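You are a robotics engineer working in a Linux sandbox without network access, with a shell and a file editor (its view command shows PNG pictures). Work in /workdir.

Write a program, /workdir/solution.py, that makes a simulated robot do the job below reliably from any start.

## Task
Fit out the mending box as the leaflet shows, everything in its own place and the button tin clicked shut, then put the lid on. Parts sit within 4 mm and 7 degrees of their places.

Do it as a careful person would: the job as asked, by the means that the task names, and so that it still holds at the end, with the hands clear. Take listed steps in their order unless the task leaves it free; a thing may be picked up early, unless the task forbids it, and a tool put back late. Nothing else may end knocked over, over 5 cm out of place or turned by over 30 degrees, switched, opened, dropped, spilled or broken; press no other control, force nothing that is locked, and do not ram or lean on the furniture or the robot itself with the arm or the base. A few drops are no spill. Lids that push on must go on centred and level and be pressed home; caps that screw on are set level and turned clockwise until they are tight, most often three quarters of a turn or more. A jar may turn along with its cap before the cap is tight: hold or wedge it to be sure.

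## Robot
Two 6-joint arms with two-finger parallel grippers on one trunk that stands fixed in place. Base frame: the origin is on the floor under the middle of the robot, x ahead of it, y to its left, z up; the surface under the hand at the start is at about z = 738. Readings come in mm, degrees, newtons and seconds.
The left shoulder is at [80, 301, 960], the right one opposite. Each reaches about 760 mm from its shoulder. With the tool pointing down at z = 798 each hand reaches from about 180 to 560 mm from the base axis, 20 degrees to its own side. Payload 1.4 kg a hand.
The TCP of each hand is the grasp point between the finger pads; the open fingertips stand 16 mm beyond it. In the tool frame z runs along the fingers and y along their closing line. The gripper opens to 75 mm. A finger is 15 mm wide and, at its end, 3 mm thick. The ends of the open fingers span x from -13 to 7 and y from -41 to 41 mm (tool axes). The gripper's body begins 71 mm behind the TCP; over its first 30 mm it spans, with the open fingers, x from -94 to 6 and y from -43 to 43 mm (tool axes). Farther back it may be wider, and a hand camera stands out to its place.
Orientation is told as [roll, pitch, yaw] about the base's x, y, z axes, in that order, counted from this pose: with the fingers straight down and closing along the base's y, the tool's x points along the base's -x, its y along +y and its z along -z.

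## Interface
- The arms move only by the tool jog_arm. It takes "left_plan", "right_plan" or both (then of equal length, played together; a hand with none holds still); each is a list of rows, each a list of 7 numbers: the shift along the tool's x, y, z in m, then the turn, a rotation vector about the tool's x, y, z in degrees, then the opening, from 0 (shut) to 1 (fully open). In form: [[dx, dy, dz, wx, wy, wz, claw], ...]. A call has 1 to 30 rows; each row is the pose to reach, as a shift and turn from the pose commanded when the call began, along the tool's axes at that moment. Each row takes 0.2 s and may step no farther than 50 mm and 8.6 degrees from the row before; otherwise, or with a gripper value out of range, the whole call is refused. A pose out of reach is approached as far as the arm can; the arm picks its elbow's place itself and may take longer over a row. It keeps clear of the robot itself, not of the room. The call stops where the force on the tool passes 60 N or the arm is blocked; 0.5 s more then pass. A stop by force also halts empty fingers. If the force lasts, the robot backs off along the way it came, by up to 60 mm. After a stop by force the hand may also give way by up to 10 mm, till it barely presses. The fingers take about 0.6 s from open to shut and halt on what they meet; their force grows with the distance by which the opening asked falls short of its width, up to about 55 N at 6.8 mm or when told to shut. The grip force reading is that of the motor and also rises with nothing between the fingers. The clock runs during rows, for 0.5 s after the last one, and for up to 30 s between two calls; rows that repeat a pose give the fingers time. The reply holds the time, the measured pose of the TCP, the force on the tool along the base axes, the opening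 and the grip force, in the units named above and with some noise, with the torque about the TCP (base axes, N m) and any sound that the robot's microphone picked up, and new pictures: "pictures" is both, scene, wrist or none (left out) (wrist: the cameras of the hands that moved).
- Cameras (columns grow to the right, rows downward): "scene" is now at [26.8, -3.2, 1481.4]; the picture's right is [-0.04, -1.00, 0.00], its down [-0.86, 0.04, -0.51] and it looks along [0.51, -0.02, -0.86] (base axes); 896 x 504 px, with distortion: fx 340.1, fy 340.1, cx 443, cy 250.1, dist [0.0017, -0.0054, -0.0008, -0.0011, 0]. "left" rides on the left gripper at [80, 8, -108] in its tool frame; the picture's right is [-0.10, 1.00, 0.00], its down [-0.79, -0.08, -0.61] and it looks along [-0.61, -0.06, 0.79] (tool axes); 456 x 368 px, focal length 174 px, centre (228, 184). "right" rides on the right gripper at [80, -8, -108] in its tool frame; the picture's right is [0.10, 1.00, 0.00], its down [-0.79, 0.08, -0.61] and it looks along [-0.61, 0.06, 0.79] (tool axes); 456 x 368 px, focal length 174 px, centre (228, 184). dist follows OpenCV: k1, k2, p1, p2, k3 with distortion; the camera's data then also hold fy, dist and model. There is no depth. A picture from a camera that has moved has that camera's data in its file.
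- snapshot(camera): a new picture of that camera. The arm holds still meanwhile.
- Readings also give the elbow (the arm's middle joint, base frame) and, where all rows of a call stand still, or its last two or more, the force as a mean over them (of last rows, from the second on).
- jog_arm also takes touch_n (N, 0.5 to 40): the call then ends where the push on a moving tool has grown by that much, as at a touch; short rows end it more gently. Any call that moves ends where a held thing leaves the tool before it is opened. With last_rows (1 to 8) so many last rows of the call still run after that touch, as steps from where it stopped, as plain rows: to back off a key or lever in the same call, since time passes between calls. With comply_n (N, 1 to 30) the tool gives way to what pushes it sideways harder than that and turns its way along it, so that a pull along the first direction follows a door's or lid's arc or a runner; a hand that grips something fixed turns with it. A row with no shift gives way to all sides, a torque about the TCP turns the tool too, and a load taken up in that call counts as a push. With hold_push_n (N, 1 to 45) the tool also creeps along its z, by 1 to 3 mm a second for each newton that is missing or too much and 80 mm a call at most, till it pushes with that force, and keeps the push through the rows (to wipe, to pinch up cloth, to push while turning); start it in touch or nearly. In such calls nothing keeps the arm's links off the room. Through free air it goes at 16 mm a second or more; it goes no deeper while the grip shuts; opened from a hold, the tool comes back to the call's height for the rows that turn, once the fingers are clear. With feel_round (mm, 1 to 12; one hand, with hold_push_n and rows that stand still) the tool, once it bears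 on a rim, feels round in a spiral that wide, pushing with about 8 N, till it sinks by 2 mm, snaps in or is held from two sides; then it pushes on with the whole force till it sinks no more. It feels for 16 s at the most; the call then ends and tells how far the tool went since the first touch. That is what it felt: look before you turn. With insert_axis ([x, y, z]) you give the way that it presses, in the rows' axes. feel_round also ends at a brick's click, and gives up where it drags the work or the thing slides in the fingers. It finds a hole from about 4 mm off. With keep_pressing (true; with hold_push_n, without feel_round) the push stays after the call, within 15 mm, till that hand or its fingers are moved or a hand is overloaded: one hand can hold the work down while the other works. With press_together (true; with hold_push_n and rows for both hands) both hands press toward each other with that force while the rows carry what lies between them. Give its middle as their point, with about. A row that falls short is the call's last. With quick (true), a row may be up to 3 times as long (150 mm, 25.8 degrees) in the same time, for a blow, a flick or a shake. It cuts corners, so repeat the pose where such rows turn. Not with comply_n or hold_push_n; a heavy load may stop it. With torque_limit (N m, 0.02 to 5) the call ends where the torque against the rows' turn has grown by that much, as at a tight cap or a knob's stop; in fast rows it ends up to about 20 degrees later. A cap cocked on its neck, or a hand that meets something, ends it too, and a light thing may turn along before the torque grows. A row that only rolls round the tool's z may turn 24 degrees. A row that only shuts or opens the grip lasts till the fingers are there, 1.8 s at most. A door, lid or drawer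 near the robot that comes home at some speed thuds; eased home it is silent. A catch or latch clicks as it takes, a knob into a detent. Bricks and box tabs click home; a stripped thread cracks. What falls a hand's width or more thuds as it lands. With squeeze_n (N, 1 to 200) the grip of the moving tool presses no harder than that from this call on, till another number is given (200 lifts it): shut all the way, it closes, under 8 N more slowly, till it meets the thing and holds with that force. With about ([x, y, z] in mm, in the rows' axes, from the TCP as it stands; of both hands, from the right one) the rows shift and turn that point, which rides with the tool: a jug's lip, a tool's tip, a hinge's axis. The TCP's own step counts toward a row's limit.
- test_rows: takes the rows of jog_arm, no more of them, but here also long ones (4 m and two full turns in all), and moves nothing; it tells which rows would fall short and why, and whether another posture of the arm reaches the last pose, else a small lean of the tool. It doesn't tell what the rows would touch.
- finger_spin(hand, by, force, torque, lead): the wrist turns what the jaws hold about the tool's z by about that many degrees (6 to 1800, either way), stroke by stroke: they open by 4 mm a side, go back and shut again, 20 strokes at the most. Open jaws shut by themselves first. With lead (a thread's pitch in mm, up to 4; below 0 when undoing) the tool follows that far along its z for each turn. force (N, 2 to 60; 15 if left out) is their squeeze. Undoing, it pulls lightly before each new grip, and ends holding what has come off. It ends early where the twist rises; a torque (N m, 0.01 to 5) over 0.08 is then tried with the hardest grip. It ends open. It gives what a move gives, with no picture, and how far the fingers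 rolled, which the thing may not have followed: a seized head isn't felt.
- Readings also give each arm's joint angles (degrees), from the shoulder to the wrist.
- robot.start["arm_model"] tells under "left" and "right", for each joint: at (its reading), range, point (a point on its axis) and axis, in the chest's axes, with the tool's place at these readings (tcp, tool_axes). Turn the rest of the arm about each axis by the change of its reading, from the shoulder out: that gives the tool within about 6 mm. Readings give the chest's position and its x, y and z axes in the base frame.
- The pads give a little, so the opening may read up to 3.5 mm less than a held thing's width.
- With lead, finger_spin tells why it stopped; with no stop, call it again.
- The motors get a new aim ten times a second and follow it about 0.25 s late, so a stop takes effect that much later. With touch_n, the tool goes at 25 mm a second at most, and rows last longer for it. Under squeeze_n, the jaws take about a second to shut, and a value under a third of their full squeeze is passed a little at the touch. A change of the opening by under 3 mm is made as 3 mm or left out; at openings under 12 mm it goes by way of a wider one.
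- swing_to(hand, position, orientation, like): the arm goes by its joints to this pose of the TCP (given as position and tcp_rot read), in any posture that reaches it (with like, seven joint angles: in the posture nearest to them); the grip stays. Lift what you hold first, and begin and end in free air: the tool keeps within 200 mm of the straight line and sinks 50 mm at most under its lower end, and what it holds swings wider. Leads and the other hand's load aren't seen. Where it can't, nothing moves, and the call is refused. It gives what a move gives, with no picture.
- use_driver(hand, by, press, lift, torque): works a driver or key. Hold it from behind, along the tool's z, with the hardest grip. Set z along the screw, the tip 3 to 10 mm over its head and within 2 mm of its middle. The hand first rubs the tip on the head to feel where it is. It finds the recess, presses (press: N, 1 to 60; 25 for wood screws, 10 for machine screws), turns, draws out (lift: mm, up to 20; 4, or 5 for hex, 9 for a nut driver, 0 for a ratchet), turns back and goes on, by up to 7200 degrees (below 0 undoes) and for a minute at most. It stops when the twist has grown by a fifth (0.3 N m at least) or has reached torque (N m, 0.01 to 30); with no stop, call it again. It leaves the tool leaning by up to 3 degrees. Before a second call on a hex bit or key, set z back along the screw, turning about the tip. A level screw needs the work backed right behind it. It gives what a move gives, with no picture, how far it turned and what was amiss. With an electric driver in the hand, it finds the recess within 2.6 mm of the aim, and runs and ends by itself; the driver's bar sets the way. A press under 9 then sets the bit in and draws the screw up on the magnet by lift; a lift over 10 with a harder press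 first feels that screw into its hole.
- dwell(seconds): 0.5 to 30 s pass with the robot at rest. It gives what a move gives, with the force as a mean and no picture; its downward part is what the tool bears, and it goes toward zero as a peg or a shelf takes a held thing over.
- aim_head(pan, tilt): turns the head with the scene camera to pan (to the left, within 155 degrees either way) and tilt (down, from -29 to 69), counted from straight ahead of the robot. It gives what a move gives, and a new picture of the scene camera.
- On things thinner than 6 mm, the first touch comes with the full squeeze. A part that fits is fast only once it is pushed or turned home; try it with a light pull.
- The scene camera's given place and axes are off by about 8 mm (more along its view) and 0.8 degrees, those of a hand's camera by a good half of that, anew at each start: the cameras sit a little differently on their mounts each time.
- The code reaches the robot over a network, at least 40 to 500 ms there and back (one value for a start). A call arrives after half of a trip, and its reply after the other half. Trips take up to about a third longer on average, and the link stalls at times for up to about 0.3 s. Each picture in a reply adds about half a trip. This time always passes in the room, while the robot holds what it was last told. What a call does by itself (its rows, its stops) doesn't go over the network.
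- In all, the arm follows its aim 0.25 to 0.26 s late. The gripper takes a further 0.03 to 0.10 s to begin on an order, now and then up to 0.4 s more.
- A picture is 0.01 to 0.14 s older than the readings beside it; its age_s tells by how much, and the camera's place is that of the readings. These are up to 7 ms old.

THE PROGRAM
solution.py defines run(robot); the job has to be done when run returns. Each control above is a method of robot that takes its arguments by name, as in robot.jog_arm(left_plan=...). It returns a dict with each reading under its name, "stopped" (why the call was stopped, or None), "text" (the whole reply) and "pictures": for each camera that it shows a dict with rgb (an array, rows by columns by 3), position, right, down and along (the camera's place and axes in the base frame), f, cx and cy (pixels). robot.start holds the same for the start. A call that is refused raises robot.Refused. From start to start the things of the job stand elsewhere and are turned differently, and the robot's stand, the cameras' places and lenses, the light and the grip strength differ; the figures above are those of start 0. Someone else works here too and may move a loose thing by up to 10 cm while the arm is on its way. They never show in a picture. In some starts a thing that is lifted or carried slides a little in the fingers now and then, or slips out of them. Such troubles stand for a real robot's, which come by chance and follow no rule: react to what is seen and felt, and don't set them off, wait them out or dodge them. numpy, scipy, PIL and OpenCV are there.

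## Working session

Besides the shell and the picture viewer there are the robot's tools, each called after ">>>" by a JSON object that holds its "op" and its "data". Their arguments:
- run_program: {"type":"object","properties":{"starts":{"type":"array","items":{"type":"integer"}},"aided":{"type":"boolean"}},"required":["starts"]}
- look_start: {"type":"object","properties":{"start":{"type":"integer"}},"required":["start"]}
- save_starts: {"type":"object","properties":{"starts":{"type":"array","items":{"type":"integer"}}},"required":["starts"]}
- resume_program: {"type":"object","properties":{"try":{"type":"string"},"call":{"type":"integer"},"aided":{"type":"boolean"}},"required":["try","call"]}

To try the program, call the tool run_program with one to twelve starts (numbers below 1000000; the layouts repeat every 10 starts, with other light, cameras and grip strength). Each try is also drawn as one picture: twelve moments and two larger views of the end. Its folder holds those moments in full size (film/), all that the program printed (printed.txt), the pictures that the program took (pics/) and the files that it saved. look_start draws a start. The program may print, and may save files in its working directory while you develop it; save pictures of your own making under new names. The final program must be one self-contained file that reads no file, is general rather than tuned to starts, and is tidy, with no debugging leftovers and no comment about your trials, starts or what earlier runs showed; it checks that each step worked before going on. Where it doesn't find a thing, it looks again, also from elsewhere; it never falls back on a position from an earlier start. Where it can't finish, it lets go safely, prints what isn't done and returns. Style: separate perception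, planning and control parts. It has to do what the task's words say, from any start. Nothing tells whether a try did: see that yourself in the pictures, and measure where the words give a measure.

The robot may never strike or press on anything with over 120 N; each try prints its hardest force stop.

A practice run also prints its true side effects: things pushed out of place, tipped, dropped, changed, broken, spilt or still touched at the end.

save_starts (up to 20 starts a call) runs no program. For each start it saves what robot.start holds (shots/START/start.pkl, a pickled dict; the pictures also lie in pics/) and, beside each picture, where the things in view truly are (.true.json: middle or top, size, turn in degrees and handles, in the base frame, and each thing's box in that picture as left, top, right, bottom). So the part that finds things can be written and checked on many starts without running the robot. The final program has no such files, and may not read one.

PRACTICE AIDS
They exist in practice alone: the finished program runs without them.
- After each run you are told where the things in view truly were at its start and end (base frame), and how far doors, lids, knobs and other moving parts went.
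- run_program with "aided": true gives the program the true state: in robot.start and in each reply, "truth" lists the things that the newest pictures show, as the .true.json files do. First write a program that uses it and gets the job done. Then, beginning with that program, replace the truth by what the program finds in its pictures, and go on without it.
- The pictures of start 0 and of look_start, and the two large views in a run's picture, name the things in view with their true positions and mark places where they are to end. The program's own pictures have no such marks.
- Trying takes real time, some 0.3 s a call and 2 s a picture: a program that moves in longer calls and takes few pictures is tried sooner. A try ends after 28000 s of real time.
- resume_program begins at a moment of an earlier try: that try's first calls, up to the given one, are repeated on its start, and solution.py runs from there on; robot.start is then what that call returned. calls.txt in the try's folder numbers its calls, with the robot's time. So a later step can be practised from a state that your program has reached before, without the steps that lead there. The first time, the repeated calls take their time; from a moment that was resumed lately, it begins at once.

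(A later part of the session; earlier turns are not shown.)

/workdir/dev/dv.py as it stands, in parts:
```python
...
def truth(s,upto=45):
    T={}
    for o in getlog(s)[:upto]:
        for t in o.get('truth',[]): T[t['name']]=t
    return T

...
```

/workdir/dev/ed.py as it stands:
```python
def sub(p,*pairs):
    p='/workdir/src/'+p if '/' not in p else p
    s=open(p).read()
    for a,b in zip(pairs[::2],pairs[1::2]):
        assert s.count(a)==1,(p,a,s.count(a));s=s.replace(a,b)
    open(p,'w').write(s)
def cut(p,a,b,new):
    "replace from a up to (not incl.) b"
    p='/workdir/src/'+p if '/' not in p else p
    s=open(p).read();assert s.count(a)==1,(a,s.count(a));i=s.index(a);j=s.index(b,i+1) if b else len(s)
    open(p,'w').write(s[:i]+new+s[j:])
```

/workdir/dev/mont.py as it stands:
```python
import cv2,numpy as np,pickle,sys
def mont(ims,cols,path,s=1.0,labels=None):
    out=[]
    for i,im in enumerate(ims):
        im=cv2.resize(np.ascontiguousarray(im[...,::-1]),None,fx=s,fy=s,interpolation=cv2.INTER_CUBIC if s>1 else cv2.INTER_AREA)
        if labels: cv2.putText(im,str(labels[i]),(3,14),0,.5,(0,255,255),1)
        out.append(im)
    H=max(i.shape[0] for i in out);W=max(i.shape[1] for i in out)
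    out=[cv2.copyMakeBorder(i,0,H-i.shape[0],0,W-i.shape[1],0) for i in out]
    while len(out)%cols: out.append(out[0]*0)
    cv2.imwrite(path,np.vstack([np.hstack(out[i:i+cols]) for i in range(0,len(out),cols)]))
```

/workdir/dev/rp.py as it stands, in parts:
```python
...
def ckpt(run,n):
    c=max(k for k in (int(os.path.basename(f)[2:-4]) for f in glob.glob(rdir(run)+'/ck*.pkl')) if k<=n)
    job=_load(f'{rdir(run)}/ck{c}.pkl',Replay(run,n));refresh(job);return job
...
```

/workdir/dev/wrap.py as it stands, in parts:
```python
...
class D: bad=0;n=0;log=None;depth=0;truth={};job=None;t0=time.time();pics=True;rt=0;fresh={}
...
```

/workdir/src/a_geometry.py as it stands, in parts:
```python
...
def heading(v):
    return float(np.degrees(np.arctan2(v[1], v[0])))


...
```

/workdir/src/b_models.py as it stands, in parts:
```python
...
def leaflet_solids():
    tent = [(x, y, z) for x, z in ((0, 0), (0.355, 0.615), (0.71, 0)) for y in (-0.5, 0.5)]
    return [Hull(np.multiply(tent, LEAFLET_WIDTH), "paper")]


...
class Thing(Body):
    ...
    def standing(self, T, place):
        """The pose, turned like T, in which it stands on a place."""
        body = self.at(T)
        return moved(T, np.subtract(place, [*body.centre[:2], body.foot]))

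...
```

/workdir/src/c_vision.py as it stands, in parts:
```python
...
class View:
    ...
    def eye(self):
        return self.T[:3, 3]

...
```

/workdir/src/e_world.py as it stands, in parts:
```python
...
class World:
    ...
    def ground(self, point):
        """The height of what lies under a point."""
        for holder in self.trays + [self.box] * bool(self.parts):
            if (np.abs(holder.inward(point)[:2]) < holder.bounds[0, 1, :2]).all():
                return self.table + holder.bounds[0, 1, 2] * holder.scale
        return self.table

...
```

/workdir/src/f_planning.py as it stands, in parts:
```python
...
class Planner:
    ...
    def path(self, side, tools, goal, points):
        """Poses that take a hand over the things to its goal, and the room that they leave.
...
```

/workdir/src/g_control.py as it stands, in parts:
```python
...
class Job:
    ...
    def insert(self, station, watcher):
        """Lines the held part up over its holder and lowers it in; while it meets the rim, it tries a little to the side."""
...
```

```bash
cd /workdir && cat dev/hooks.py dev/build.py dev/rp.py dev/dv.py dev/lg.sh dev/ovm.py dev/fit4.py dev/det4.py dev/det4s.py
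```

```text
def _sh(p):
    L=D.truth.get(_tn(p.name));e=min(length(p.centre-t['centre']) for t in L) if L and p.T is not None else 0
    return ''.join(x[:3].capitalize() for x in p.name.replace('needle ','').split())+f':{p.certainty*100:.0f}'+f'!{e:.0f}'*(e>7)
_hook(World,'register',lambda s,r,v,*a:f'{v.camera} agr {v.agreement:.2f} surprise {v.surprise:.1f} box {s.calibration["box"]} scale {s.box.scale:.3f}')
_hook(World,'review',lambda s,r,p,V:_ov('review',p,V,s) or f'{p.name} {r} {_st(p)}')
_hook(World,'search_for',lambda s,r,P,V:' '.join(_sh(p) for p in P))
_hook(World,'notch_side',lambda s,r,p,V:f'{r:.2f}')
_hook(World,'survey',lambda s,r,V:str([(b.name,b.centre.round().tolist()) for b in s.fixed()+s.known()]))
_hook(World,'in_hand',lambda s,r,p,T,V:_ov('held',r or p,V,s) or (f'{p.name} agr {r.agreement:.2f} moved(tool) {(difference(r.T,p.T).reshape(2,3)@T[:3,:3]).ravel()} off seat {difference(p.likest(r.T,s.seat(p)),s.seat(p))} own-only {difference(s.fitted(p,p.T,V[-1:],HELD,T[:3,:3]).T,r.T) if len(V)>1 else 0} {_st(r).split("terr")[-1]}' if r else 'NONE'))
_hook(World,'check_seat',lambda s,r,p,V:_ov('seat',p,V,s) or f'{p.name} {r} '+('None' if p.T is None else f'off {difference(p.likest(p.T,s.seat(p)),s.seat(p))} {_st(p)}'))
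_hook(Planner,'pick',lambda s,r,p,*a:f'{p.name} cost {r[0]:.1f} {r[1]} {_tl(r[2])} width {r[3]} stations {len(r[4])}')
_hook(Planner,'put',lambda s,r,p,*a:f'cost {r[0]:.1f} {_tl(r[2])} '+(f'onward {r[1].onward:.1f} tilt {angle_between(r[1].T[:3,2],UP):.0f}' if r[1] else ''))
_hook(Planner,'hindrance',lambda s,r,p:r and r.name)
_hook(Planner,'viewpoint',lambda s,r,side,*a:f'{side} cost {r[0]:.1f} {_tl(r[1])}')
_hook(Planner,'path',lambda s,r,side,*a:r[1]<=18 and f'{side} room {r[1]:.0f}')
_hook(Arms,'lower',lambda s,r,*a:f'{r:.1f}')
for _n in('take','bring','insert','set_down','press_home','check','find','recover','advance','inspect'): _hook(Job,_n,before=lambda s,*a,_n=_n:LOG('>',_n))
_hook(Job,'attempt',before=_ck)
"build.py final | build.py [stop=NAME] [resume=runs/x/ckN.pkl]"
import sys,glob,os
s=''.join(open(f).read() for f in sorted(glob.glob('/workdir/src/[a-z]_*.py')))
a=dict(x.split('=',1) for x in sys.argv[1:] if '=' in x)
if 'final' not in sys.argv:
    s=s.replace('import copy\n',"import os;os.environ['OMP_NUM_THREADS']=os.environ['OPENBLAS_NUM_THREADS']='1';import copy\n",1)
    s+=f"\nMAXT={a.get('maxt',5000)};MAXBAD={a.get('bad',4)};STOP_AT={a.get('stop')!r};RESUME={a.get('resume') and os.path.abspath(a['resume'])!r}\n"+open('/workdir/dev/wrap.py').read().replace("exec(open('/workdir/dev/hooks.py').read())",open('/workdir/dev/hooks.py').read())
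    if 'extra' in a: s+='\n'+open(a['extra']).read()
compile(s,'solution.py','exec');open('/workdir/solution.py','w').write(s);print(len(s.split('\n')),'lines')
"exec this: replay helpers.  job=replay('006_start5',ck=None,until=N)"
exec(open('/workdir/dev/dv.py').read())
STOP_AT=RESUME=None;MAXBAD=99
exec(compile(open('/workdir/dev/wrap.py').read(),'/workdir/dev/wrap.py','exec'))
D.pics=False;D.log=sys.stdout
def rdir(run): return sorted(glob.glob(f'/workdir/runs/{run}*'),key=len)[0]
@functools.lru_cache(2)
def records(run):
    R={};f=open(rdir(run)+'/rec.pkl','rb')
    try:
        while True: r=pickle.load(f);R[r[0]]=r[1:]
    except Exception: return R
def reply(run,n): return _unpack(records(run)[n][2])
class End(BaseException): pass
class Replay:
    Refused=ValueError
    def __init__(s,run,until): s.run,s.until,s.start=run,until,reply(run,0)
    def __getattr__(s,name):
        def call(**kw):
            if D.n>=s.until or D.n+1 not in records(s.run): raise End
            n0,k0,o=records(s.run)[D.n+1]
            if n0!=name or set(k0)!=set(kw): LOG('DIVERGED',n0,list(k0),name,list(kw));raise End
            o=_unpack(o);_seen(name,kw,o);return o
        return call
def ckpt(run,n):
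    c=max(k for k in (int(os.path.basename(f)[2:-4]) for f in glob.glob(rdir(run)+'/ck*.pkl')) if k<=n)
    job=_load(f'{rdir(run)}/ck{c}.pkl',Replay(run,n));refresh(job);return job
def replay(run,until,fresh=False):
    try:
        if fresh: D.n=0;job=Job(Replay(run,until));job.get_bearings()
        else: job=ckpt(run,until-1)
        job.fit_out()
    except End: pass
    return job
def forward(job,run,upto):
    "advance the calibration through recorded calls without replaying decisions; returns {n:[views]}"
    V={};w=job.world
    for n in range(D.n+1,upto+1):
        o=reply(run,n);D.n=n;job.arms.reply=o
        for t in o.get('truth') or []: D.truth[t['name']]=[u for u in o['truth'] if u['name']==t['name']];D.fresh[t['name']]=n
        for c in SIDES: w.calibration.travelled(c,tool_read(o,c))
        for c in o['pictures']:
            v=w.view(o,c);V.setdefault(n,[]).append(v)
            if c!='scene' and length(v.eye-w.box.centre)<400 and v.shows(v.project(w.box.centre)): w.register(v)
    return V
import sys,glob,pickle,time,json,os
os.environ['OMP_NUM_THREADS']=os.environ['OPENBLAS_NUM_THREADS']='1'
sys.path.insert(0,'/workdir/dev')
from mont import mont
for f in sorted(glob.glob('/workdir/src/[a-z]_*.py')): exec(compile(open(f).read(),f,'exec'),globals())
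np.set_printoptions(suppress=True,linewidth=200,precision=2)
def render(view,bodies,s=1):
    W,H=view.size*s
    g=np.stack(np.meshgrid((np.arange(W)+.5)/s-.5,(np.arange(H)+.5)/s-.5),-1)
    return np.clip(trace(bodies,view.eye,view.rays(g).reshape(-1,3))[1],0,255).reshape(H,W,3).astype(np.uint8)
def overlay(view,bodies,s=3,box=None,others=(),gain=1.0,col=(0,255,255)):
    x0,y0,x1,y1=box if box is not None else (0,0,*view.size)
    M=np.array([[s,0,-x0*s+(s-1)/2],[0,s,-y0*s+(s-1)/2]],float)
    im=cv2.warpAffine(np.clip(view.rgb*gain,0,255).astype(np.uint8),M,(int((x1-x0)*s),int((y1-y0)*s)),flags=cv2.INTER_CUBIC)
    for b in bodies:
        P,Tn=b.edges(view.eye);w=b.outward(P);d=np.linalg.norm(w-view.eye,axis=1)
        k=(trace(list(bodies)+list(others),view.eye,unit(w-view.eye))[0]>d-.3)&view.shows(view.project(w))
        for p,q in zip(view.project(b.outward(P[k]-.6*Tn[k])),view.project(b.outward(P[k]+.6*Tn[k]))):
            cv2.line(im,tuple(np.int32((M@[*p,1])*16).tolist()),tuple(np.int32((M@[*q,1])*16).tolist()),col,1,cv2.LINE_AA,4)
    return im
def around(view,P,r):
    c=view.project(np.asarray(P,float));return (c[0]-r,c[1]-r,c[0]+r,c[1]+r)
def tcp(o,side):
    T=np.eye(4);T[:3,:3]=Rotation.from_euler('xyz',o[side+'_tcp_rot'],degrees=True).as_matrix()@np.diag([-1.,1,-1]);T[:3,3]=o[side+'_position'];return T
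_L={}
def getlog(s):
    if s not in _L: _L.clear();_L[s]=pickle.load(open(f'/workdir/runs/004_start{s}/log.pkl' if s<10 else '/workdir/runs/003_start3/log.pkl','rb'))
    return _L[s]
def getview(s,i):
    global CAL
    if 'CAL' not in globals(): CAL=pickle.load(open('/workdir/dev/cal1.pkl','rb'))
    o=getlog(s)[i];(c,p),=o['pictures'].items();v=View(p,c);T,B,sc=CAL[s]['T'][i];T=inverse(B)@T;T[:3,3]*=CAL[s]['scale']/sc;v.T=CAL[s]['box']@T;v.scale=CAL[s]['scale'];v.table=CAL[s]['box'][2,3]
    v.hand=[Body('hand',finger_solids(o[c+'_grip_width'])+palm_solids(75),v.T@inverse(CAL[s]['mounts'][c]))] if c!='scene' else [];return v
def patch(view,P,size=80,n=240,gain=1.15):
    "upright virtual view"
    z=unit(P-view.eye);x=unit(np.cross(z,UP));d=length(P-view.eye)
    w=View(dict(f=n*d/size,cx=n/2,cy=n/2,rgb=np.zeros((n,n,3)),right=x,down=np.cross(z,x),along=z,position=view.eye))
    g=np.stack(np.meshgrid(np.arange(n),np.arange(n)),-1)
    w.rgb=np.clip(cv2.remap(view.rgb,np.float32(view.project(view.eye+w.rays(g)*d)),None,cv2.INTER_CUBIC)*gain,0,255);return w
def truth(s,upto=45):
    T={}
    for o in getlog(s)[:upto]:
        for t in o.get('truth',[]): T[t['name']]=t
    return T

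def oldworld(s):
    "World on the exploration logs, cameras from cal1"
    v=getview(s,5);w=World(getlog(s)[0]);w.calibration.state[4]=v.scale;w.move_box(CAL[s]['box'])
    def V(i):
        v=getview(s,i);v.reply=getlog(s)[i];v.hands=v.hand+[b for c in SIDES if c!=v.camera for b in limb_bodies(c,tcp(v.reply,c))+[hand_body(75).at(tcp(v.reply,c))]];return v
    return w,V
def tname(n): return {'box lid':'mending box lid','box':'mending box'}.get(n,n.replace(' reel',' thread reel').rstrip(' 12'))
def terr(p,L):
    E=[(length((p.centre-t['centre'])),t) for t in L if t['name']==tname(p.name)]
    return min(E,key=lambda e:e[0]) if E else (-1,None)
def short(n): return ''.join(x[:3].capitalize() for x in n.replace('needle ','').split())
#!/bin/bash
# lg.sh run from to [j] : compact log
awk -v a=${2:-0} -v b=${3:-99999} '($1+0>=a && $1+0<=b) || $1+0==0' /workdir/runs/$1*/log.txt | grep -vE "${4:+^$}${4:- \. (jog|aim)|viewpoint|> (advance|find)|register .* surprise [12]?[0-9]\.}" | sed -E 's/ +/ /g; s/\[ /\[/g; s/ \]/\]/g; s/\. / /g; s/\.\]/]/g; s/ \[[0-4]\.[0-9]s\]//; s/^ ?([0-9]+) [0-9]+s/\1/; s/ scale [0-9.]+//; s/(width [0-9]+)\.[0-9]+/\1/' | sed -E "s/own-only \[[^]]*\]//" | grep -vE "${X:-^$}" | cut -c1-${W:-200}
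"ovm.py run pattern [cols] [from] [to] -> v/m.png montage of overlays"
import sys,glob,cv2,os
sys.path.insert(0,'/workdir/dev')
from mont import mont
run,pat=sys.argv[1:3];cols=int(sys.argv[3]) if len(sys.argv)>3 else 3
a=int(sys.argv[4]) if len(sys.argv)>4 else 0;b=int(sys.argv[5]) if len(sys.argv)>5 else 99999
F=[f for f in sorted(glob.glob(f'/workdir/runs/{run}*/ov/*{pat}*')) if a<=int(os.path.basename(f)[:4])<=b]
print(len(F));mont([cv2.imread(f)[...,::-1] for f in F],cols,'/workdir/v/m.png',float(os.environ.get('S',1)))
"shape refit: events = [(body, views, others)], shape(params, body)->solids"
import scipy.sparse as sps
def refit(events,shape,P,spans=(4,3,3,2,2,2),sig=1.5,fixed=()):
    keys=[k for k in P if k not in fixed];n=len(keys);events=[(b.at(b.T),[copy.copy(v) for v in V],O) for b,V,O in events]
    sizes=[6+3*(len(V)-1) for b,V,O in events];ends=n+np.cumsum(sizes);N=ends[-1];cur=np.zeros(N)
    pri=np.concatenate([[sig]*n]+[[4,4,4,5,5,5]+[.3]*(s-6) for s in sizes])**-2.
    def made(b,q=None):
        p=dict(P)
        if q: p[q]+=1e-5
        return Body(b.name,shape(type('P',(),p),b),b.T,b.scale)
    for span in spans:
        Os=[];Js=[]
        for (b0,V,O),e,s in zip(events,ends,sizes):
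            b=made(b0);c=b.centre;B=[made(b0,q) for q in keys]
            for vi,v in enumerate(V):
                o=Outline(v,b,O+v.hands)
                if len(o)<10: continue
                o.match(span);J=np.zeros((len(o),N))
                for k,bb in enumerate(B):
                    Q=bb.edges(v.eye)[0]
                    if len(Q)>o.index.max(): d=((v.project(bb.outward(Q[o.index]))-o.pixels)*o.normals).sum(1)/1e-5;J[:,k]=np.where(abs(d)<30,d,0)
                T=b.T
                for k,d in enumerate(np.eye(6)*1e-4): b.T=moved(T,d[:3],d[3:],c);J[:,e-s+k]=o.offsets()/1e-4;b.T=T
                if vi<len(V)-1: J[:,e-s+6+3*vi:e-s+9+3*vi]=-J[:,e-s:e-s+3]
                Os.append(o);Js.append(sps.csr_matrix(J))
        J=sps.vstack(Js).tocsr();st=np.zeros(N)
        for sp in np.geomspace(span*.8,.45,8):
            W=[];Y=[]
            for o,j in zip(Os,Js):
                now=j@st;y,sc=o.best(now,sp);Y.append(y);W.append(np.clip((sc-.3)/.5,0,1)**2/(1+((y-now)/sp/1.5)**2)**2/sp**2)
            W=np.concatenate(W);Y=np.concatenate(Y);p2=pri.copy()
            if span==spans[0]: p2[:n]=1e4
            st=np.linalg.solve((J.T@sps.diags(W)@J).toarray()+np.diag(p2),J.T@(W*Y)-pri*cur)
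        cur+=st
        for k,d in zip(keys,st): P[k]=round(float(P[k]+d),2)
        for (b,V,O),e,s in zip(events,ends,sizes):
            d=st[e-s:e];b.T=moved(b.T,d[:3],d[3:6],b.centre)
            for v,x in zip(V,d[6:].reshape(-1,3)): v.T=moved(v.T,x)
        print(span,len(Y),'inl',np.mean((abs(Y-J@st)<.7)&(W>1)).round(3),P,flush=True)
    return [(made(b),V,O) for b,V,O in events]
def show(events,path='/workdir/v/m.png',cols=6,n=250,gain=1.4,most=18):
    ims=[]
    for b,V,O in events:
        for v in V:
            r=1.25*b.reach*v.f/((b.centre-v.eye)@v.T[:3,2]);ims.append(overlay(v,[b],n/2/r,around(v,b.centre,r),O+v.hands,gain))
    mont(ims[::max(1,-(-len(ims)//most))],cols,path)
def marks(v,b,O,n=300,gain=1.5):
    "edges: green confirmed, red not"
    r=1.25*b.reach*v.f/((b.centre-v.eye)@v.T[:3,2]);bx=around(v,b.centre,r);s=n/2/r;im=overlay(v,[],s,bx,gain=gain)
    o=Outline(v,b,O+v.hands)
    if len(o):
        o.match(2);now=o.offsets();sh,sc=o.best(now,.7)
        for p,k in zip(o.pixels,(sc>.5)&(abs(sh)<.9)): cv2.circle(im,tuple(np.int32(((p-bx[:2])*s+(s-1)/2)*16).tolist()),24,(0,255,255) if k else (255,0,255),-1,cv2.LINE_AA,4)
    return im
"true/false match statistics on the exploration logs"
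exec(open('/workdir/dev/rp.py').read())
D.log=open('/dev/null','w');R=[]
for s in map(int,sys.argv[1]):
    w,V=oldworld(s);S=[V(3),V(4)];L=[t for i in (3,4,5) for t in getlog(s)[i]['truth']]
    w.place_camera=lambda v:v
    w.balance_colours(S);w.survey(S)
    for v in S: w.search_for([p for p in w.parts if p.certainty<SURE],[v])
    C=[V(i) for i in range(39,45)];L=[t for i in range(39,45) for t in getlog(s)[i]['truth']]+L
    B=[V(i) for i in CAL[s]['T'] if getlog(s)[i].get('tag')=='box' and 'left' in getlog(s)[i]['pictures']][:7];w.balance_colours(B)
    for v in C: v.rgb=v.rgb*w.balance[v.camera]
    print(s,'scene',' '.join(f'{short(p.name)}:{p.certainty*100:.0f}'+(f'!{terr(p,L)[0]:.0f}' if p.T is not None and terr(p,L)[0]>7 else '') for p in w.parts if p.T is None or terr(p,L)[0]>7 or p.certainty<.15),flush=True)
    small=[p for p in w.parts if p.reach<LONG]
    for p in small:
        if p.T is not None and terr(p,L)[0]>12: p.forget()
    for v in C: w.search_for([p for p in small if p.certainty<SURE],[v])
    print(s,'close',' '.join(f'{short(p.name)}:{p.certainty*100:.0f}'+(f'!{terr(p,L)[0]:.0f}' if p.T is not None and terr(p,L)[0]>7 else '') for p in small if p.T is None or terr(p,L)[0]>7 or p.certainty<.15),flush=True)
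    for p in small:
        t=[t for t in L if t['name']==tname(p.name)]
        if not t or p.paint not in('silver','gold','white','black'): continue
        c=np.array(t[0]['centre']);near=np.linalg.norm((MAP-c)[...,:2],axis=-1)<p.reach+10
        for k,v in enumerate(S[:1]+C):
            for kind,area in(('true',near),('false',grown(w.top,12)&~footprints(w.furniture)&~grown(near,25))):
                if kind=='true' and not v.sees(c[None],v.hands+w.fixed(),5)[0]: continue
                b=w.spotted(p,[v],area)
                if b is None: R.append((s,p.name,k,kind,0,0,0,length(c-v.eye),None));continue
                pv=patch(v,b.centre,3.5*b.reach,110)
                R.append((s,p.name,k,kind,b.certainty,b.agreement,length(b.centre-c),length(b.centre-v.eye),overlay(pv,[b],1)))
pickle.dump(R,open(f'/tmp/det4_{sys.argv[1][0]}.pkl','wb'))
import pickle,numpy as np,sys
sys.path.insert(0,'/workdir/dev');from mont import mont
R=sum((pickle.load(open(f'/tmp/det4_{k}.pkl','rb')) for k in '05'),[])
for n in sorted({r[1] for r in R}):
    T=np.array([r[4:7] for r in R if r[1]==n and r[3]=='true' and r[7]<270]).reshape(-1,3);F=np.array([r[4:7] for r in R if r[1]==n and r[3]=='false' and r[6]>15 and r[2]>0]).reshape(-1,3)
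    if len(T) and len(F): print(n,len(T),'true cert',np.percentile(T[:,0],[5,25,50]).round(2),'agr',np.percentile(T[:,1],[5,25,50]).round(2),'false',len(F),np.percentile(F[:,0],[50,90,100]).round(2),np.percentile(F[:,1],[50,90,100]).round(2))
F=sorted([r for r in R if r[3]=='false' and r[6]>15],key=lambda r:-r[4])[:26];T=sorted([r for r in R if r[3]=='true' and r[7]<270 and r[8] is not None],key=lambda r:r[4])[:39]
mont([r[8] for r in F+T],13,'/workdir/v/m.png',labels=[f'{r[0]}{r[1][0]}{r[2]} {r[4]*100:.0f} {r[5]*100:.0f}' for r in F+T])
```

```bash
cd /workdir && cat dev/wrap.py | cut -c1-260 && X="path" dev/lg.sh 014 361 420 | head -60
```

```text
# ---------------- DEV WRAPPER ----------------
import os,sys,time,pickle,traceback,io
np.set_printoptions(suppress=True,linewidth=220,precision=1)
cv2.setNumThreads(1)
_G=globals()
class _P(pickle.Pickler):
    def persistent_id(s,o):
        if isinstance(o,type) and _G.get(o.__name__) is o and o.__module__==Body.__module__: return o.__name__
        if o is PLATFORM: return 'PLATFORM'
class _U(pickle.Unpickler):
    def persistent_load(s,n): return _G[n]
class D: bad=0;n=0;log=None;depth=0;truth={};job=None;t0=time.time();pics=True;rt=0;fresh={}
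def LOG(*a): print(f'{D.n:4d} {D.rt:5.0f}s '+' '*D.depth,*a,file=D.log,flush=True)
def _tn(n): return {'box lid':'mending box lid','box':'mending box'}.get(n,n.replace(' reel',' thread reel').rstrip(' 12'))
def _st(p):
    if p is None or p.T is None: return 'None'
    L=D.truth.get(_tn(p.name),[]);s=f'{p.centre.round(1)} tilt {angle_between(p.T[:3,2],UP):.0f} cert {p.certainty:.2f}'
    if L: s+=f" terr {min((p.centre-t['centre'] for t in L),key=length).round(1)}"+('' if D.fresh[_tn(p.name)]==D.n else '(old)')
    return s
def _pack(o):
    o=dict(o);o['pictures']={c:{**p,'rgb':cv2.imencode('.png',np.asarray(p['rgb']),[cv2.IMWRITE_PNG_COMPRESSION,1])[1]} for c,p in (o.get('pictures') or {}).items()};return o
def _unpack(o):
    o=dict(o);o['pictures']={c:{**p,'rgb':cv2.imdecode(p['rgb'],1)} for c,p in o['pictures'].items()};return o
def _seen(name,kw,o):
    D.n+=1;D.rt=o['t'];T={}
    for t in o.get('truth') or []: T.setdefault(t['name'],[]).append(t);D.fresh[t['name']]=D.n
    D.truth.update(T)
    sides=[c for c in SIDES if c+'_plan' in kw];c=sides[-1] if sides else 'left'
    extra=[l for l in o['text'].split('\n') if not l.startswith(('t:','left_','right_','chest','head','left joints allow','right joints allow','pictures','truth')) and 'pics/' not in l]
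    LOG('.',name[:3],''.join(x[0] for x in sides),len(kw.get(c+'_plan',[])),{k:(np.round(v,2).tolist() if isinstance(v,list) else v) for k,v in kw.items() if '_plan' not in k} or '',o[c+'_position'],'F',o[c+'_contact_force'],'w',o[c+'_grip_width'],' | '.join(e
class Rec:
    def __init__(s,r): s.r,s.start,s.Refused,s.f=r,r.start,r.Refused,open('rec.pkl','wb');pickle.dump((D.n,'start',{},_pack(r.start)),s.f)
    def __getattr__(s,name):
        def call(**kw):
            if os.path.exists('/workdir/STOP') or time.time()-D.t0>MAXT: raise KeyboardInterrupt
            o=getattr(s.r,name)(**kw);_seen(name,kw,o);pickle.dump((D.n,name,kw,_pack(o)),s.f);s.f.flush();return o
        return call
def _ov(tag,body,views,world):
    if not D.pics or body is None or body.T is None or not views: return
    ims=[]
    for v in views[-3:]:
        c=v.project(body.centre).clip(0,v.size);r=float(np.clip(1.5*body.reach*v.f/length(body.centre-v.eye),30,190));s=150/r
        M=np.array([[s,0,150-c[0]*s],[0,s,150-c[1]*s]]);im=cv2.warpAffine(np.clip(v.rgb*1.15,0,255).astype(np.uint8),M,(300,300),flags=cv2.INTER_CUBIC)
        w=body.outward(body.edges(v.eye)[0]);w=w[v.sees(w,[body]+world.fixed()+world.known(body)+v.hands,.3)]
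        for p in v.project(w): cv2.circle(im,tuple(np.int32((M@[*p,1])*16).tolist()),10,(0,255,255),-1,cv2.LINE_AA,4)
        ims.append(im)
    im=np.hstack(ims)[...,::-1].copy();cv2.putText(im,f'{D.n} {tag} {body.name}',(3,14),0,.5,(0,255,255),1)
    os.makedirs('ov',exist_ok=True);cv2.imwrite(f"ov/{D.n:04d}_{tag}_{body.name.replace(' ','_')}.jpg",im)
def _hook(cls,name,after=None,before=None):
    f=getattr(cls,name)
    def g(s,*a,**k):
        if before: before(s,*a,**k)
        t=time.process_time();D.depth+=1
        try: r=f(s,*a,**k)
        except Mishap as e:
            if not hasattr(e,'told'): e.told=1;LOG('MISHAP',name,e);D.bad+=1
            raise
        finally: D.depth-=1
        m=after and after(s,r,*a,**k)
        if m: LOG(name,m,f'[{time.process_time()-t:.1f}s]')
        return r
    setattr(cls,name,g)
def _tl(T): return 'None' if T is None else f'{T[:3,3].round()} tilt {angle_between(T[:3,2],-UP):.0f}'
def _ck(s,part):
    r=s.arms.robot;s.arms.robot=None
    if D.pics:
        with open(f'ck{D.n}.pkl','wb') as f: _P(f).dump((D.n,s,D.truth,D.fresh))
    s.arms.robot=r;LOG('ATTEMPT',part.name,part.failures,f'real {time.time()-D.t0:.0f} cpu {time.process_time():.0f}')
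    if os.path.exists('/workdir/STOP') or os.path.exists('STOP') or part.name==STOP_AT or D.bad>=MAXBAD: raise KeyboardInterrupt
exec(open('/workdir/dev/hooks.py').read())
_run=run
def _load(path,robot):
    D.n,job,D.truth,D.fresh=_U(open(path,'rb')).load();job.arms.robot=robot;return job
def run(robot):
    D.log=open('log.txt','w');init=Job.__init__
    def keep(s,r):
        if RESUME: s.__dict__.update(_load(RESUME,r).__dict__);s.arms.reply=r.start;Job.get_bearings=lambda s:None;refresh(s)
        else: init(s,r)
        D.job=s
    Job.__init__=keep
    try: _run(Rec(robot))
    except KeyboardInterrupt: print('stopped')
    except Exception: traceback.print_exc(file=D.log);print(traceback.format_exc()[-500:])
    LOG('END',[p.name for p in D.job.world.parts if not p.seated],f'real {time.time()-D.t0:.0f} cpu {time.process_time():.0f}')
def refresh(job):
    "take new models into a checkpoint"
    for p,q in zip(job.world.parts,sum(leaflet_steps(job.world.box.scale),[])):
        p.__dict__.update({k:v for k,v in q.__dict__.items() if k not in('T','certainty','seated','failures','last_seen') or not hasattr(p,k)})
    job.planner.grips={}
361 > check
361 check_seat green needle case True off [-0.8 0.3 0.2 0.6 0.5 -0] [413 34.9 783.6] tilt 1 cert -0.17 terr [2 0.9 -1.4]
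361 ATTEMPT gold thimble 0 real 318 cpu 39
365 review gold thimble True [383.1 234.2 755.5] tilt 94 cert 0.45 terr [1.1 1.2 -2.5]
367 review gold thimble True [383.4 234.1 756] tilt 94 cert 0.47 terr [1.4 1.1 -2]
367 pick gold thimble cost 15.7 left [384 235 768] tilt 11 width 18 stations 71
367 > take
369 review gold thimble False None
369 MISHAP take it is no longer where it was
369 > recover
369 ATTEMPT silver thimble 0 real 341 cpu 45
371 search_for GolThi:32 SilThi:12!435
373 review silver thimble True [723.1 151.1 750.3] tilt 94 cert 0.15 terr [295.1 -317.9 -9.7]
375 review silver thimble True [723.9 158.6 763] tilt 94 cert 0.18 terr [295.9 -310.4 3]
375 pick silver thimble cost 35.6 left [714 163 771] tilt 49 width 18 stations 71
375 > take
377 review silver thimble True [785 132.7 756.9] tilt 107 cert 0.17 terr [357 -336.3 -3.1]
377 MISHAP take it has moved
377 > recover
377 ATTEMPT gold thimble 1.0 real 363 cpu 52
377 END ['gold thimble', 'silver thimble', 'button tin', 'pin cushion', 'tin lid', 'darning mushroom', 'tape measure', 'box lid'] real 363 cpu 52
```

```bash
cd /workdir && python - <<'E'
import sys;sys.path.insert(0,'dev')
from ed import *
sub('src/b_models.py','((0, 0), (0.355, 0.615), (0.71, 0))','((0, 0), (0.355, 0.615), (0.3, 0))')
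E
cat > /tmp/ex_a.py <<'E'
_r0=refresh
def refresh(job):
    _r0(job)
    p=[p for p in job.world.parts if p.name=='silver thimble'][0]
    c=D.truth['silver thimble'][0]['centre'];p.T=p.standing(np.eye(4),(c[0]+2,c[1],job.world.ground(np.array(c))));p.certainty=.2
E
python dev/build.py resume=runs/014_start3/ck377.pkl extra=/tmp/ex_a.py bad=4 maxt=1500
```

```text
2329 lines
```

>>> {"op": "resume_program", "data": {"try": "014_start3", "call": 377, "aided": true}}

```text
start 3: the program ran to its end; ended at 1130 s after 81 calls; force stops 0; side effects: mb goods tray is still touched; picture: runs/015_start3/film.png
truly, at the start (base frame, mm): mending box middle [407.0, 14.0, 772.0], turned -109.0 degrees; long divider middle [347.0, -236.0, 770.0], turned -16.0 degrees; short divider middle [319.0, -171.0, 770.0], turned -16.0 degrees; short divider middle [398.0, -222.0, 770.0], turned -16.0 degrees; mending box lid middle [315.0, -347.0, 781.0], turned -16.0 degrees; white thread reel middle [489.0, 215.0, 775.0], turned -105.0 degrees; yellow thread reel middle [439.0, 221.0, 775.0], turned -150.0 degrees; red thread reel middle [688.0, 293.0, 769.0], turned 36.0 degrees; green thread reel middle [524.0, 346.0, 775.0], turned -105.0 degrees; blue thread reel middle [591.0, 238.0, 775.0], turned 166.0 degrees; black thread reel middle [788.0, 337.0, 769.0], turned 4.0 degrees; gold thimble middle [382.0, 233.0, 758.0], turned 164.0 degrees; silver thimble middle [428.0, 469.0, 760.0], turned 7.0 degrees; green needle case middle [427.0, 325.0, 781.0], turned 15.0 degrees; purple needle case middle [490.0, 456.0, 781.0], turned -76.0 degrees; pin cushion middle [541.0, 411.0, 776.0], turned -105.0 degrees
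truly, at the end (base frame, mm): mending box middle [408.0, 14.0, 772.0], turned -109.0 degrees; long divider middle [427.0, 8.0, 774.0], turned 71.0 degrees; short divider middle [423.0, 57.0, 774.0], turned -19.0 degrees; short divider middle [393.0, -29.0, 774.0], turned -19.0 degrees; mending box lid middle [315.0, -347.0, 781.0], turned -16.0 degrees; white thread reel middle [495.0, 102.0, 779.0], turned -139.0 degrees; yellow thread reel middle [481.0, 62.0, 779.0], turned 116.0 degrees; red thread reel middle [466.0, 17.0, 779.0], turned -51.0 degrees; green thread reel middle [451.0, -23.0, 779.0], turned 63.0 degrees; blue thread reel middle [436.0, -70.0, 779.0], turned 63.0 degrees; black thread reel middle [421.0, -110.0, 779.0], turned 31.0 degrees; gold thimble middle [440.0, 120.0, 794.0], turned -140.0 degrees; silver thimble middle [428.0, 469.0, 760.0], turned 7.0 degrees; green needle case middle [411.0, 34.0, 785.0], turned 101.0 degrees; purple needle case middle [398.0, -4.0, 785.0], turned -56.0 degrees; pin cushion middle [541.0, 411.0, 776.0], turned -105.0 degrees
stopped
```

```bash
cd /workdir && X="path" dev/lg.sh 015 | head -90; S=0.7 python dev/ovm.py 015 "" 4
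```

```text
377 ATTEMPT silver thimble 1.0 real 295 cpu 1
379 review silver thimble True [432.4 469.7 758.7] tilt 0 cert 0.25 terr [4.4 0.7 -1.3]
379 review tin lid True [395.9 451.8 755.1] tilt 0 cert 0.85
379 pick silver thimble cost 5.9 left [432 470 766] tilt 0 width 18 stations 1
379 > take
381 review silver thimble True [426.9 469.9 766.3] tilt 3 cert 0.30 terr [-1.1 0.9 6.3]
381 MISHAP take it has moved
381 > recover
381 ATTEMPT gold thimble 1.0 real 303 cpu 2
383 review gold thimble True [473.7 259.6 756.1] tilt 94 cert 0.34 terr [-0.3 1.6 -1.9]
385 review gold thimble True [474 259.3 756.4] tilt 94 cert 0.34 terr [-0 1.3 -1.6]
385 review button tin True [549.2 296.8 770.4] tilt 90 cert 0.09 terr [2.2 2.8 -1.6]
385 pick gold thimble cost 15.4 left [473 259 768] tilt 11 width 18 stations 71
385 > take
387 review gold thimble True [475.8 259.5 756.1] tilt 94 cert 0.43 terr [1.8 1.5 -1.9]
387 MISHAP take it has moved
387 > recover
387 ATTEMPT silver thimble 2.0 real 326 cpu 9
389 review silver thimble True [429.3 472.4 761] tilt 7 cert 0.32 terr [1.3 3.4 1]
389 review tin lid True [395.1 454.9 755.2] tilt 0 cert 0.67
389 pick silver thimble cost 5.8 left [428 472 771] tilt 8 width 18 stations 1
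389 > take
391 review silver thimble True [430.7 472.5 759.2] tilt 0 cert 0.33 terr [2.7 3.5 -0.8]
395 lower 6.0
395 MISHAP take the fingers met something
395 > recover
395 ATTEMPT gold thimble 2.0 real 343 cpu 10
397 review gold thimble True [475.2 260.9 756.4] tilt 94 cert 0.43 terr [1.2 2.9 -1.6]
399 review gold thimble True [475.5 261.2 756.3] tilt 94 cert 0.48 terr [1.5 3.2 -1.7]
399 review button tin True [550.3 297.9 771] tilt 90 cert 0.25 terr [3.3 2.9 -1]
399 pick gold thimble cost 17.2 left [472 260 768] tilt 11 width 18 stations 71
399 > take
401 review gold thimble True [475.3 260.1 756.2] tilt 94 cert 0.45 terr [1.3 2.1 -1.8]
403 lower 0.7
404 review gold thimble True [475.7 259.8 756.9] tilt 94 cert 0.38 terr [1.7 1.8 -1.1]
405 lower 0.2
407 > bring
407 put cost 15.0 [302 146 762] tilt 11 onward 12.8 tilt 94
410 in_hand gold thimble agr 0.65 moved(tool) [-0.4 -0.6 3.2 0 -5.7 0] off seat [-136.3 32.1 55.9 64.6 -60.4 -2.5] own-only 0 [0.5 -0.1 -2.9]
410 > set_down
414 lower 0.9
416 ATTEMPT gold thimble 2.25 real 396 cpu 18
418 review gold thimble True [302.2 144.5 750.3] tilt 94 cert 0.31 terr [2.2 1.5 -1.7]
421 review gold thimble True [302.4 143.8 750] tilt 94 cert 0.44 terr [2.4 0.8 -2]
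421 pick gold thimble cost 7.7 left [298 140 760] tilt 34 width 18 stations 1
421 > take
424 review gold thimble True [302.3 143.9 750] tilt 94 cert 0.44 terr [2.3 0.9 -2]
426 lower 0.5
427 review gold thimble True [302.2 144.3 749.3] tilt 94 cert 0.47 terr [2.2 1.3 -2.7]
428 lower 0.9
430 > bring
430 put cost 3.2 [432 120 795] tilt 60 onward 0.0 tilt 0
434 register left agr 0.63 surprise 46.9 box [410 14.5 741.3 -109.2]
434 register left agr 0.62 surprise 32.8 box [411.4 15.6 741.3 -108.7]
434 in_hand gold thimble agr 0.65 moved(tool) [1 -0.9 -1.7 0 -0 -0] off seat [-3.1 -1.6 51.1 0.2 -0.5 -0.5]  [2.1 1.6 -0.9]
434 > insert
436 in_hand gold thimble agr 0.62 moved(tool) [-0.2 0.8 0.3 0 -0 -0] off seat [-0.1 0.7 26.6 0.1 -0.1 0.1]  [1.4 2.1 -1.4]
440 lower 4.8
443 > check
443 check_seat gold thimble False off [0.3 -0.9 0.3 -5.1 -3.9 0] [443.5 121 791.2] tilt 6 cert -0.15 terr [3.5 1 -2.8]
447 check_seat gold thimble True off [-1 0.5 0.7 3.7 -1.2 0] [442.5 120.7 791.6] tilt 4 cert -0.14 terr [2.5 0.7 -2.4]
447 ATTEMPT silver thimble 3.0 real 467 cpu 23
450 review silver thimble True [434.7 468.8 758.5] tilt 0 cert 0.24 terr [6.7 -0.2 -1.5]
452 review silver thimble True [429.6 470.3 761.2] tilt 6 cert 0.30 terr [1.6 1.3 1.2]
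452 review tin lid True [394.9 452.9 755.8] tilt 0 cert 0.38
452 pick silver thimble cost 6.3 left [430 471 772] tilt 6 width 18 stations 1
452 > take
455 review silver thimble True [429.9 471.4 759] tilt 0 cert 0.31 terr [1.9 2.4 -1]
458 lower 4.6
458 MISHAP take the fingers met something
458 > recover
458 ATTEMPT silver thimble 4.0 real 490 cpu 24
458 END ['silver thimble', 'button tin', 'pin cushion', 'tin lid', 'darning mushroom', 'tape measure', 'box lid'] real 490 cpu 24
28
```

View /workdir/v/m.png

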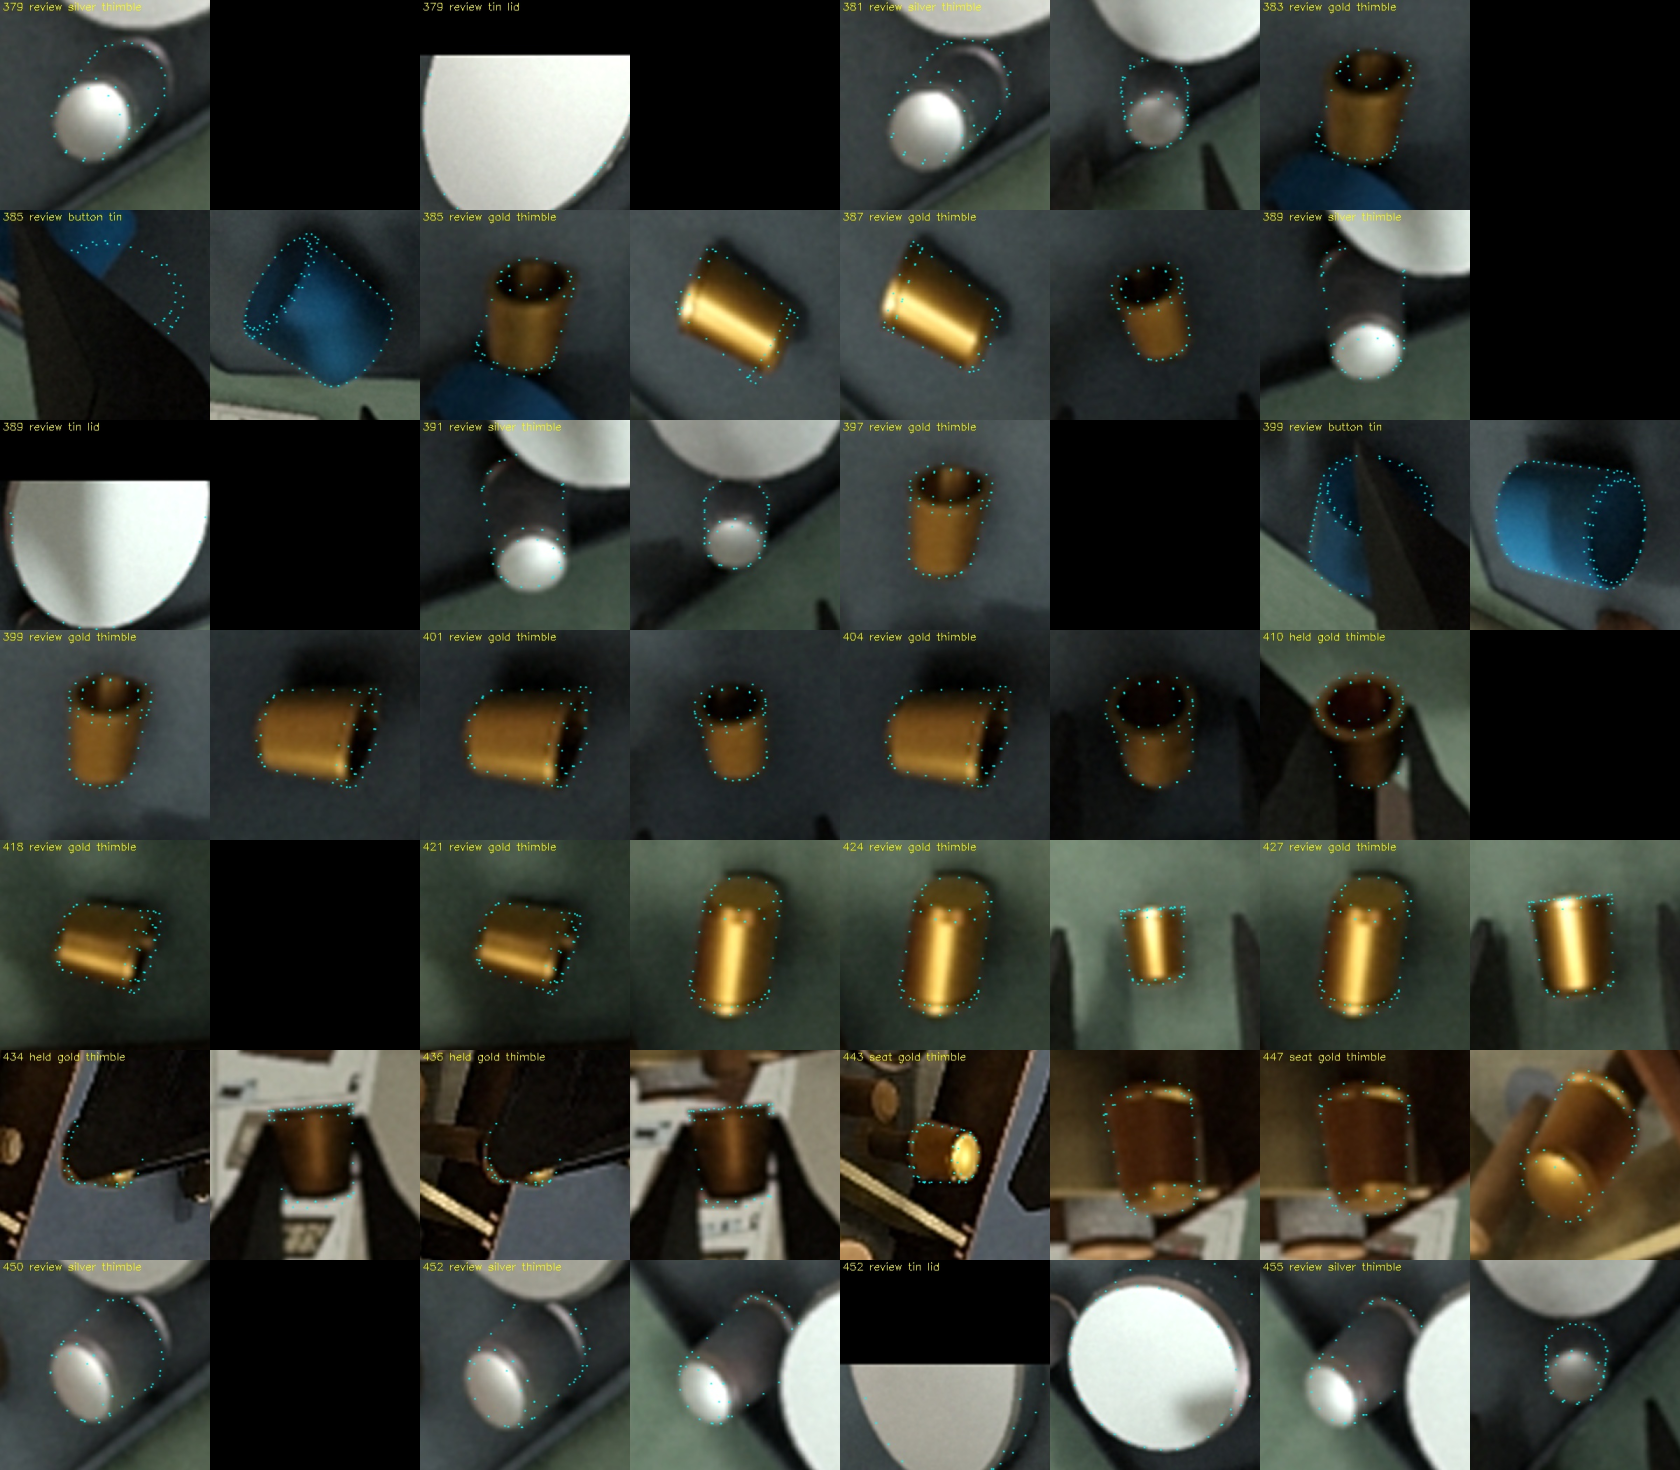

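```bash
cd /workdir && cat > /tmp/a.py <<'E'
exec(open('/workdir/dev/rp.py').read())
job=ckpt('015',458);w=job.world
print(w.box.scale,w.table)
for n,L in D.truth.items():
    t=L[0];print(n,{k:v for k,v in t.items() if k not in('name','box','boxes','pictures')})
print([(t.name,t.centre,heading(t.T[:3,0])) for t in w.trays])
E
python /tmp/a.py | cut -c1-200; X="path" dev/lg.sh 015 455 458 j
```

```text
1.0135540375816792 741.3270116860755
mending box {'centre': [408.0, 14.0, 772.0], 'size': [293.0, 192.0, 59.0], 'yaw': -109.0, 'tilt': 0, 'foot_top_z': [743.0, 802.0]}
long divider {'centre': [427.0, 8.0, 774.0], 'size': [272.0, 4.0, 42.0], 'yaw': 71.0, 'tilt': 0, 'foot_top_z': [753.0, 795.0]}
short divider {'centre': [423.0, 57.0, 774.0], 'size': [171.0, 4.0, 42.0], 'yaw': -19.0, 'tilt': 0, 'foot_top_z': [753.0, 795.0]}
mending box lid {'centre': [315.0, -347.0, 781.0], 'size': [293.0, 192.0, 66.0], 'yaw': -16.0, 'tilt': 0, 'foot_top_z': [749.0, 814.0]}
white thread reel {'centre': [495.0, 102.0, 779.0], 'size': [26.0, 26.0, 53.0], 'yaw': -139.0, 'tilt': 0, 'foot_top_z': [753.0, 806.0]}
yellow thread reel {'centre': [481.0, 62.0, 779.0], 'size': [26.0, 26.0, 53.0], 'yaw': 116.0, 'tilt': 0, 'foot_top_z': [753.0, 806.0]}
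red thread reel {'centre': [466.0, 17.0, 779.0], 'size': [26.0, 26.0, 53.0], 'yaw': -51.0, 'tilt': 0, 'foot_top_z': [753.0, 806.0]}
green thread reel {'centre': [451.0, -23.0, 779.0], 'size': [26.0, 26.0, 53.0], 'yaw': 63.0, 'tilt': 0, 'foot_top_z': [753.0, 806.0]}
blue thread reel {'centre': [436.0, -70.0, 779.0], 'size': [26.0, 26.0, 53.0], 'yaw': 63.0, 'tilt': 0, 'foot_top_z': [753.0, 806.0]}
black thread reel {'centre': [421.0, -110.0, 779.0], 'size': [26.0, 26.0, 53.0], 'yaw': 31.0, 'tilt': 0, 'foot_top_z': [753.0, 806.0]}
gold thimble {'centre': [440.0, 120.0, 794.0], 'size': [20.0, 19.0, 22.0], 'yaw': -140.0, 'tilt': 0, 'foot_top_z': [782.0, 805.0]}
silver thimble {'centre': [428.0, 469.0, 760.0], 'size': [20.0, 19.0, 22.0], 'yaw': 7.0, 'tilt': 0, 'foot_top_z': [749.0, 771.0]}
green needle case {'centre': [411.0, 34.0, 785.0], 'size': [16.0, 16.0, 64.0], 'yaw': 101.0, 'tilt': 0, 'foot_top_z': [753.0, 817.0]}
purple needle case {'centre': [398.0, -4.0, 785.0], 'size': [16.0, 16.0, 64.0], 'yaw': -56.0, 'tilt': 0, 'foot_top_z': [753.0, 817.0]}
pin cushion {'centre': [541.0, 411.0, 776.0], 'size': [53.0, 53.0, 55.0], 'yaw': -105.0, 'tilt': 0, 'foot_top_z': [749.0, 804.0]}
tape measure {'centre': [362.0, 344.0, 774.0], 'size': [51.0, 18.0, 51.0], 'yaw': -59.0, 'tilt': 0, 'foot_top_z': [749.0, 799.0]}
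button tin lid {'centre': [393.0, 451.0, 755.0], 'size': [53.0, 53.0, 13.0], 'yaw': -105.0, 'tilt': 0, 'foot_top_z': [749.0, 762.0]}
divider tray {'centre': [328.0, -302.0, 751.0], 'size': [295.0, 320.0, 17.0], 'yaw': -106.0, 'tilt': 0, 'foot_top_z': [743.0, 760.0]}
mending box leaflet {'centre': [711.0, -71.0, 880.0], 'size': [435.0, 200.0, 275.0], 'yaw': -111.0, 'tilt': 0, 'foot_top_z': [743.0, 1018.0]}
notions tray {'centre': [477.0, 327.0, 761.0], 'size': [283.0, 323.0, 36.0], 'yaw': -105.0, 'tilt': 0, 'foot_top_z': [743.0, 779.0]}
button tin {'centre': [547.0, 295.0, 772.0], 'size': [45.0, 45.0, 46.0], 'yaw': -81.0, 'tilt': 90, 'foot_top_z': [740.0, 804.0]}
darning mushroom {'centre': [447.0, 361.0, 782.0], 'size': [42.0, 42.0, 64.0], 'yaw': -108.0, 'tilt': 12, 'foot_top_z': [745.0, 818.0]}
[('notions tray', array([478.5, 328.2, 760.1]), -14.824206659995147), ('tray', array([ 332.6, -297.2,  747.1]), 73.85565948486328)]
455  jog l 1 {'pictures': 'wrist'} [429.3, 471.2, 815.3] F [0.6, 0.0, 0.3] w 39.0 
455 review silver thimble True [429.9 471.4 759] tilt 0 cert 0.31 terr [1.9 2.4 -1]
456  jog l 1 [429.7, 472.8, 806.0] F [2.2, 0.3, -0.7] w 39.0 
457  jog l 8 {'touch_n': 5} [429.4, 472.2, 773.0] F [1.4, 0.2, 2.8] w 39.0 stopped in row 8 (left hand): touch
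458  jog l 2 {'touch_n': 5} [429.5, 472.1, 772.9] F [2.4, 0.5, 2.2] w 39.0 stopped in row 2 (left hand): touch
458 lower 4.6
458 MISHAP take the fingers met something
458 > recover
458 ATTEMPT silver thimble 4.0 real 490 cpu 24
458 END ['silver thimble', 'button tin', 'pin cushion', 'tin lid', 'darning mushroom', 'tape measure', 'box lid'] real 490 cpu 24
```

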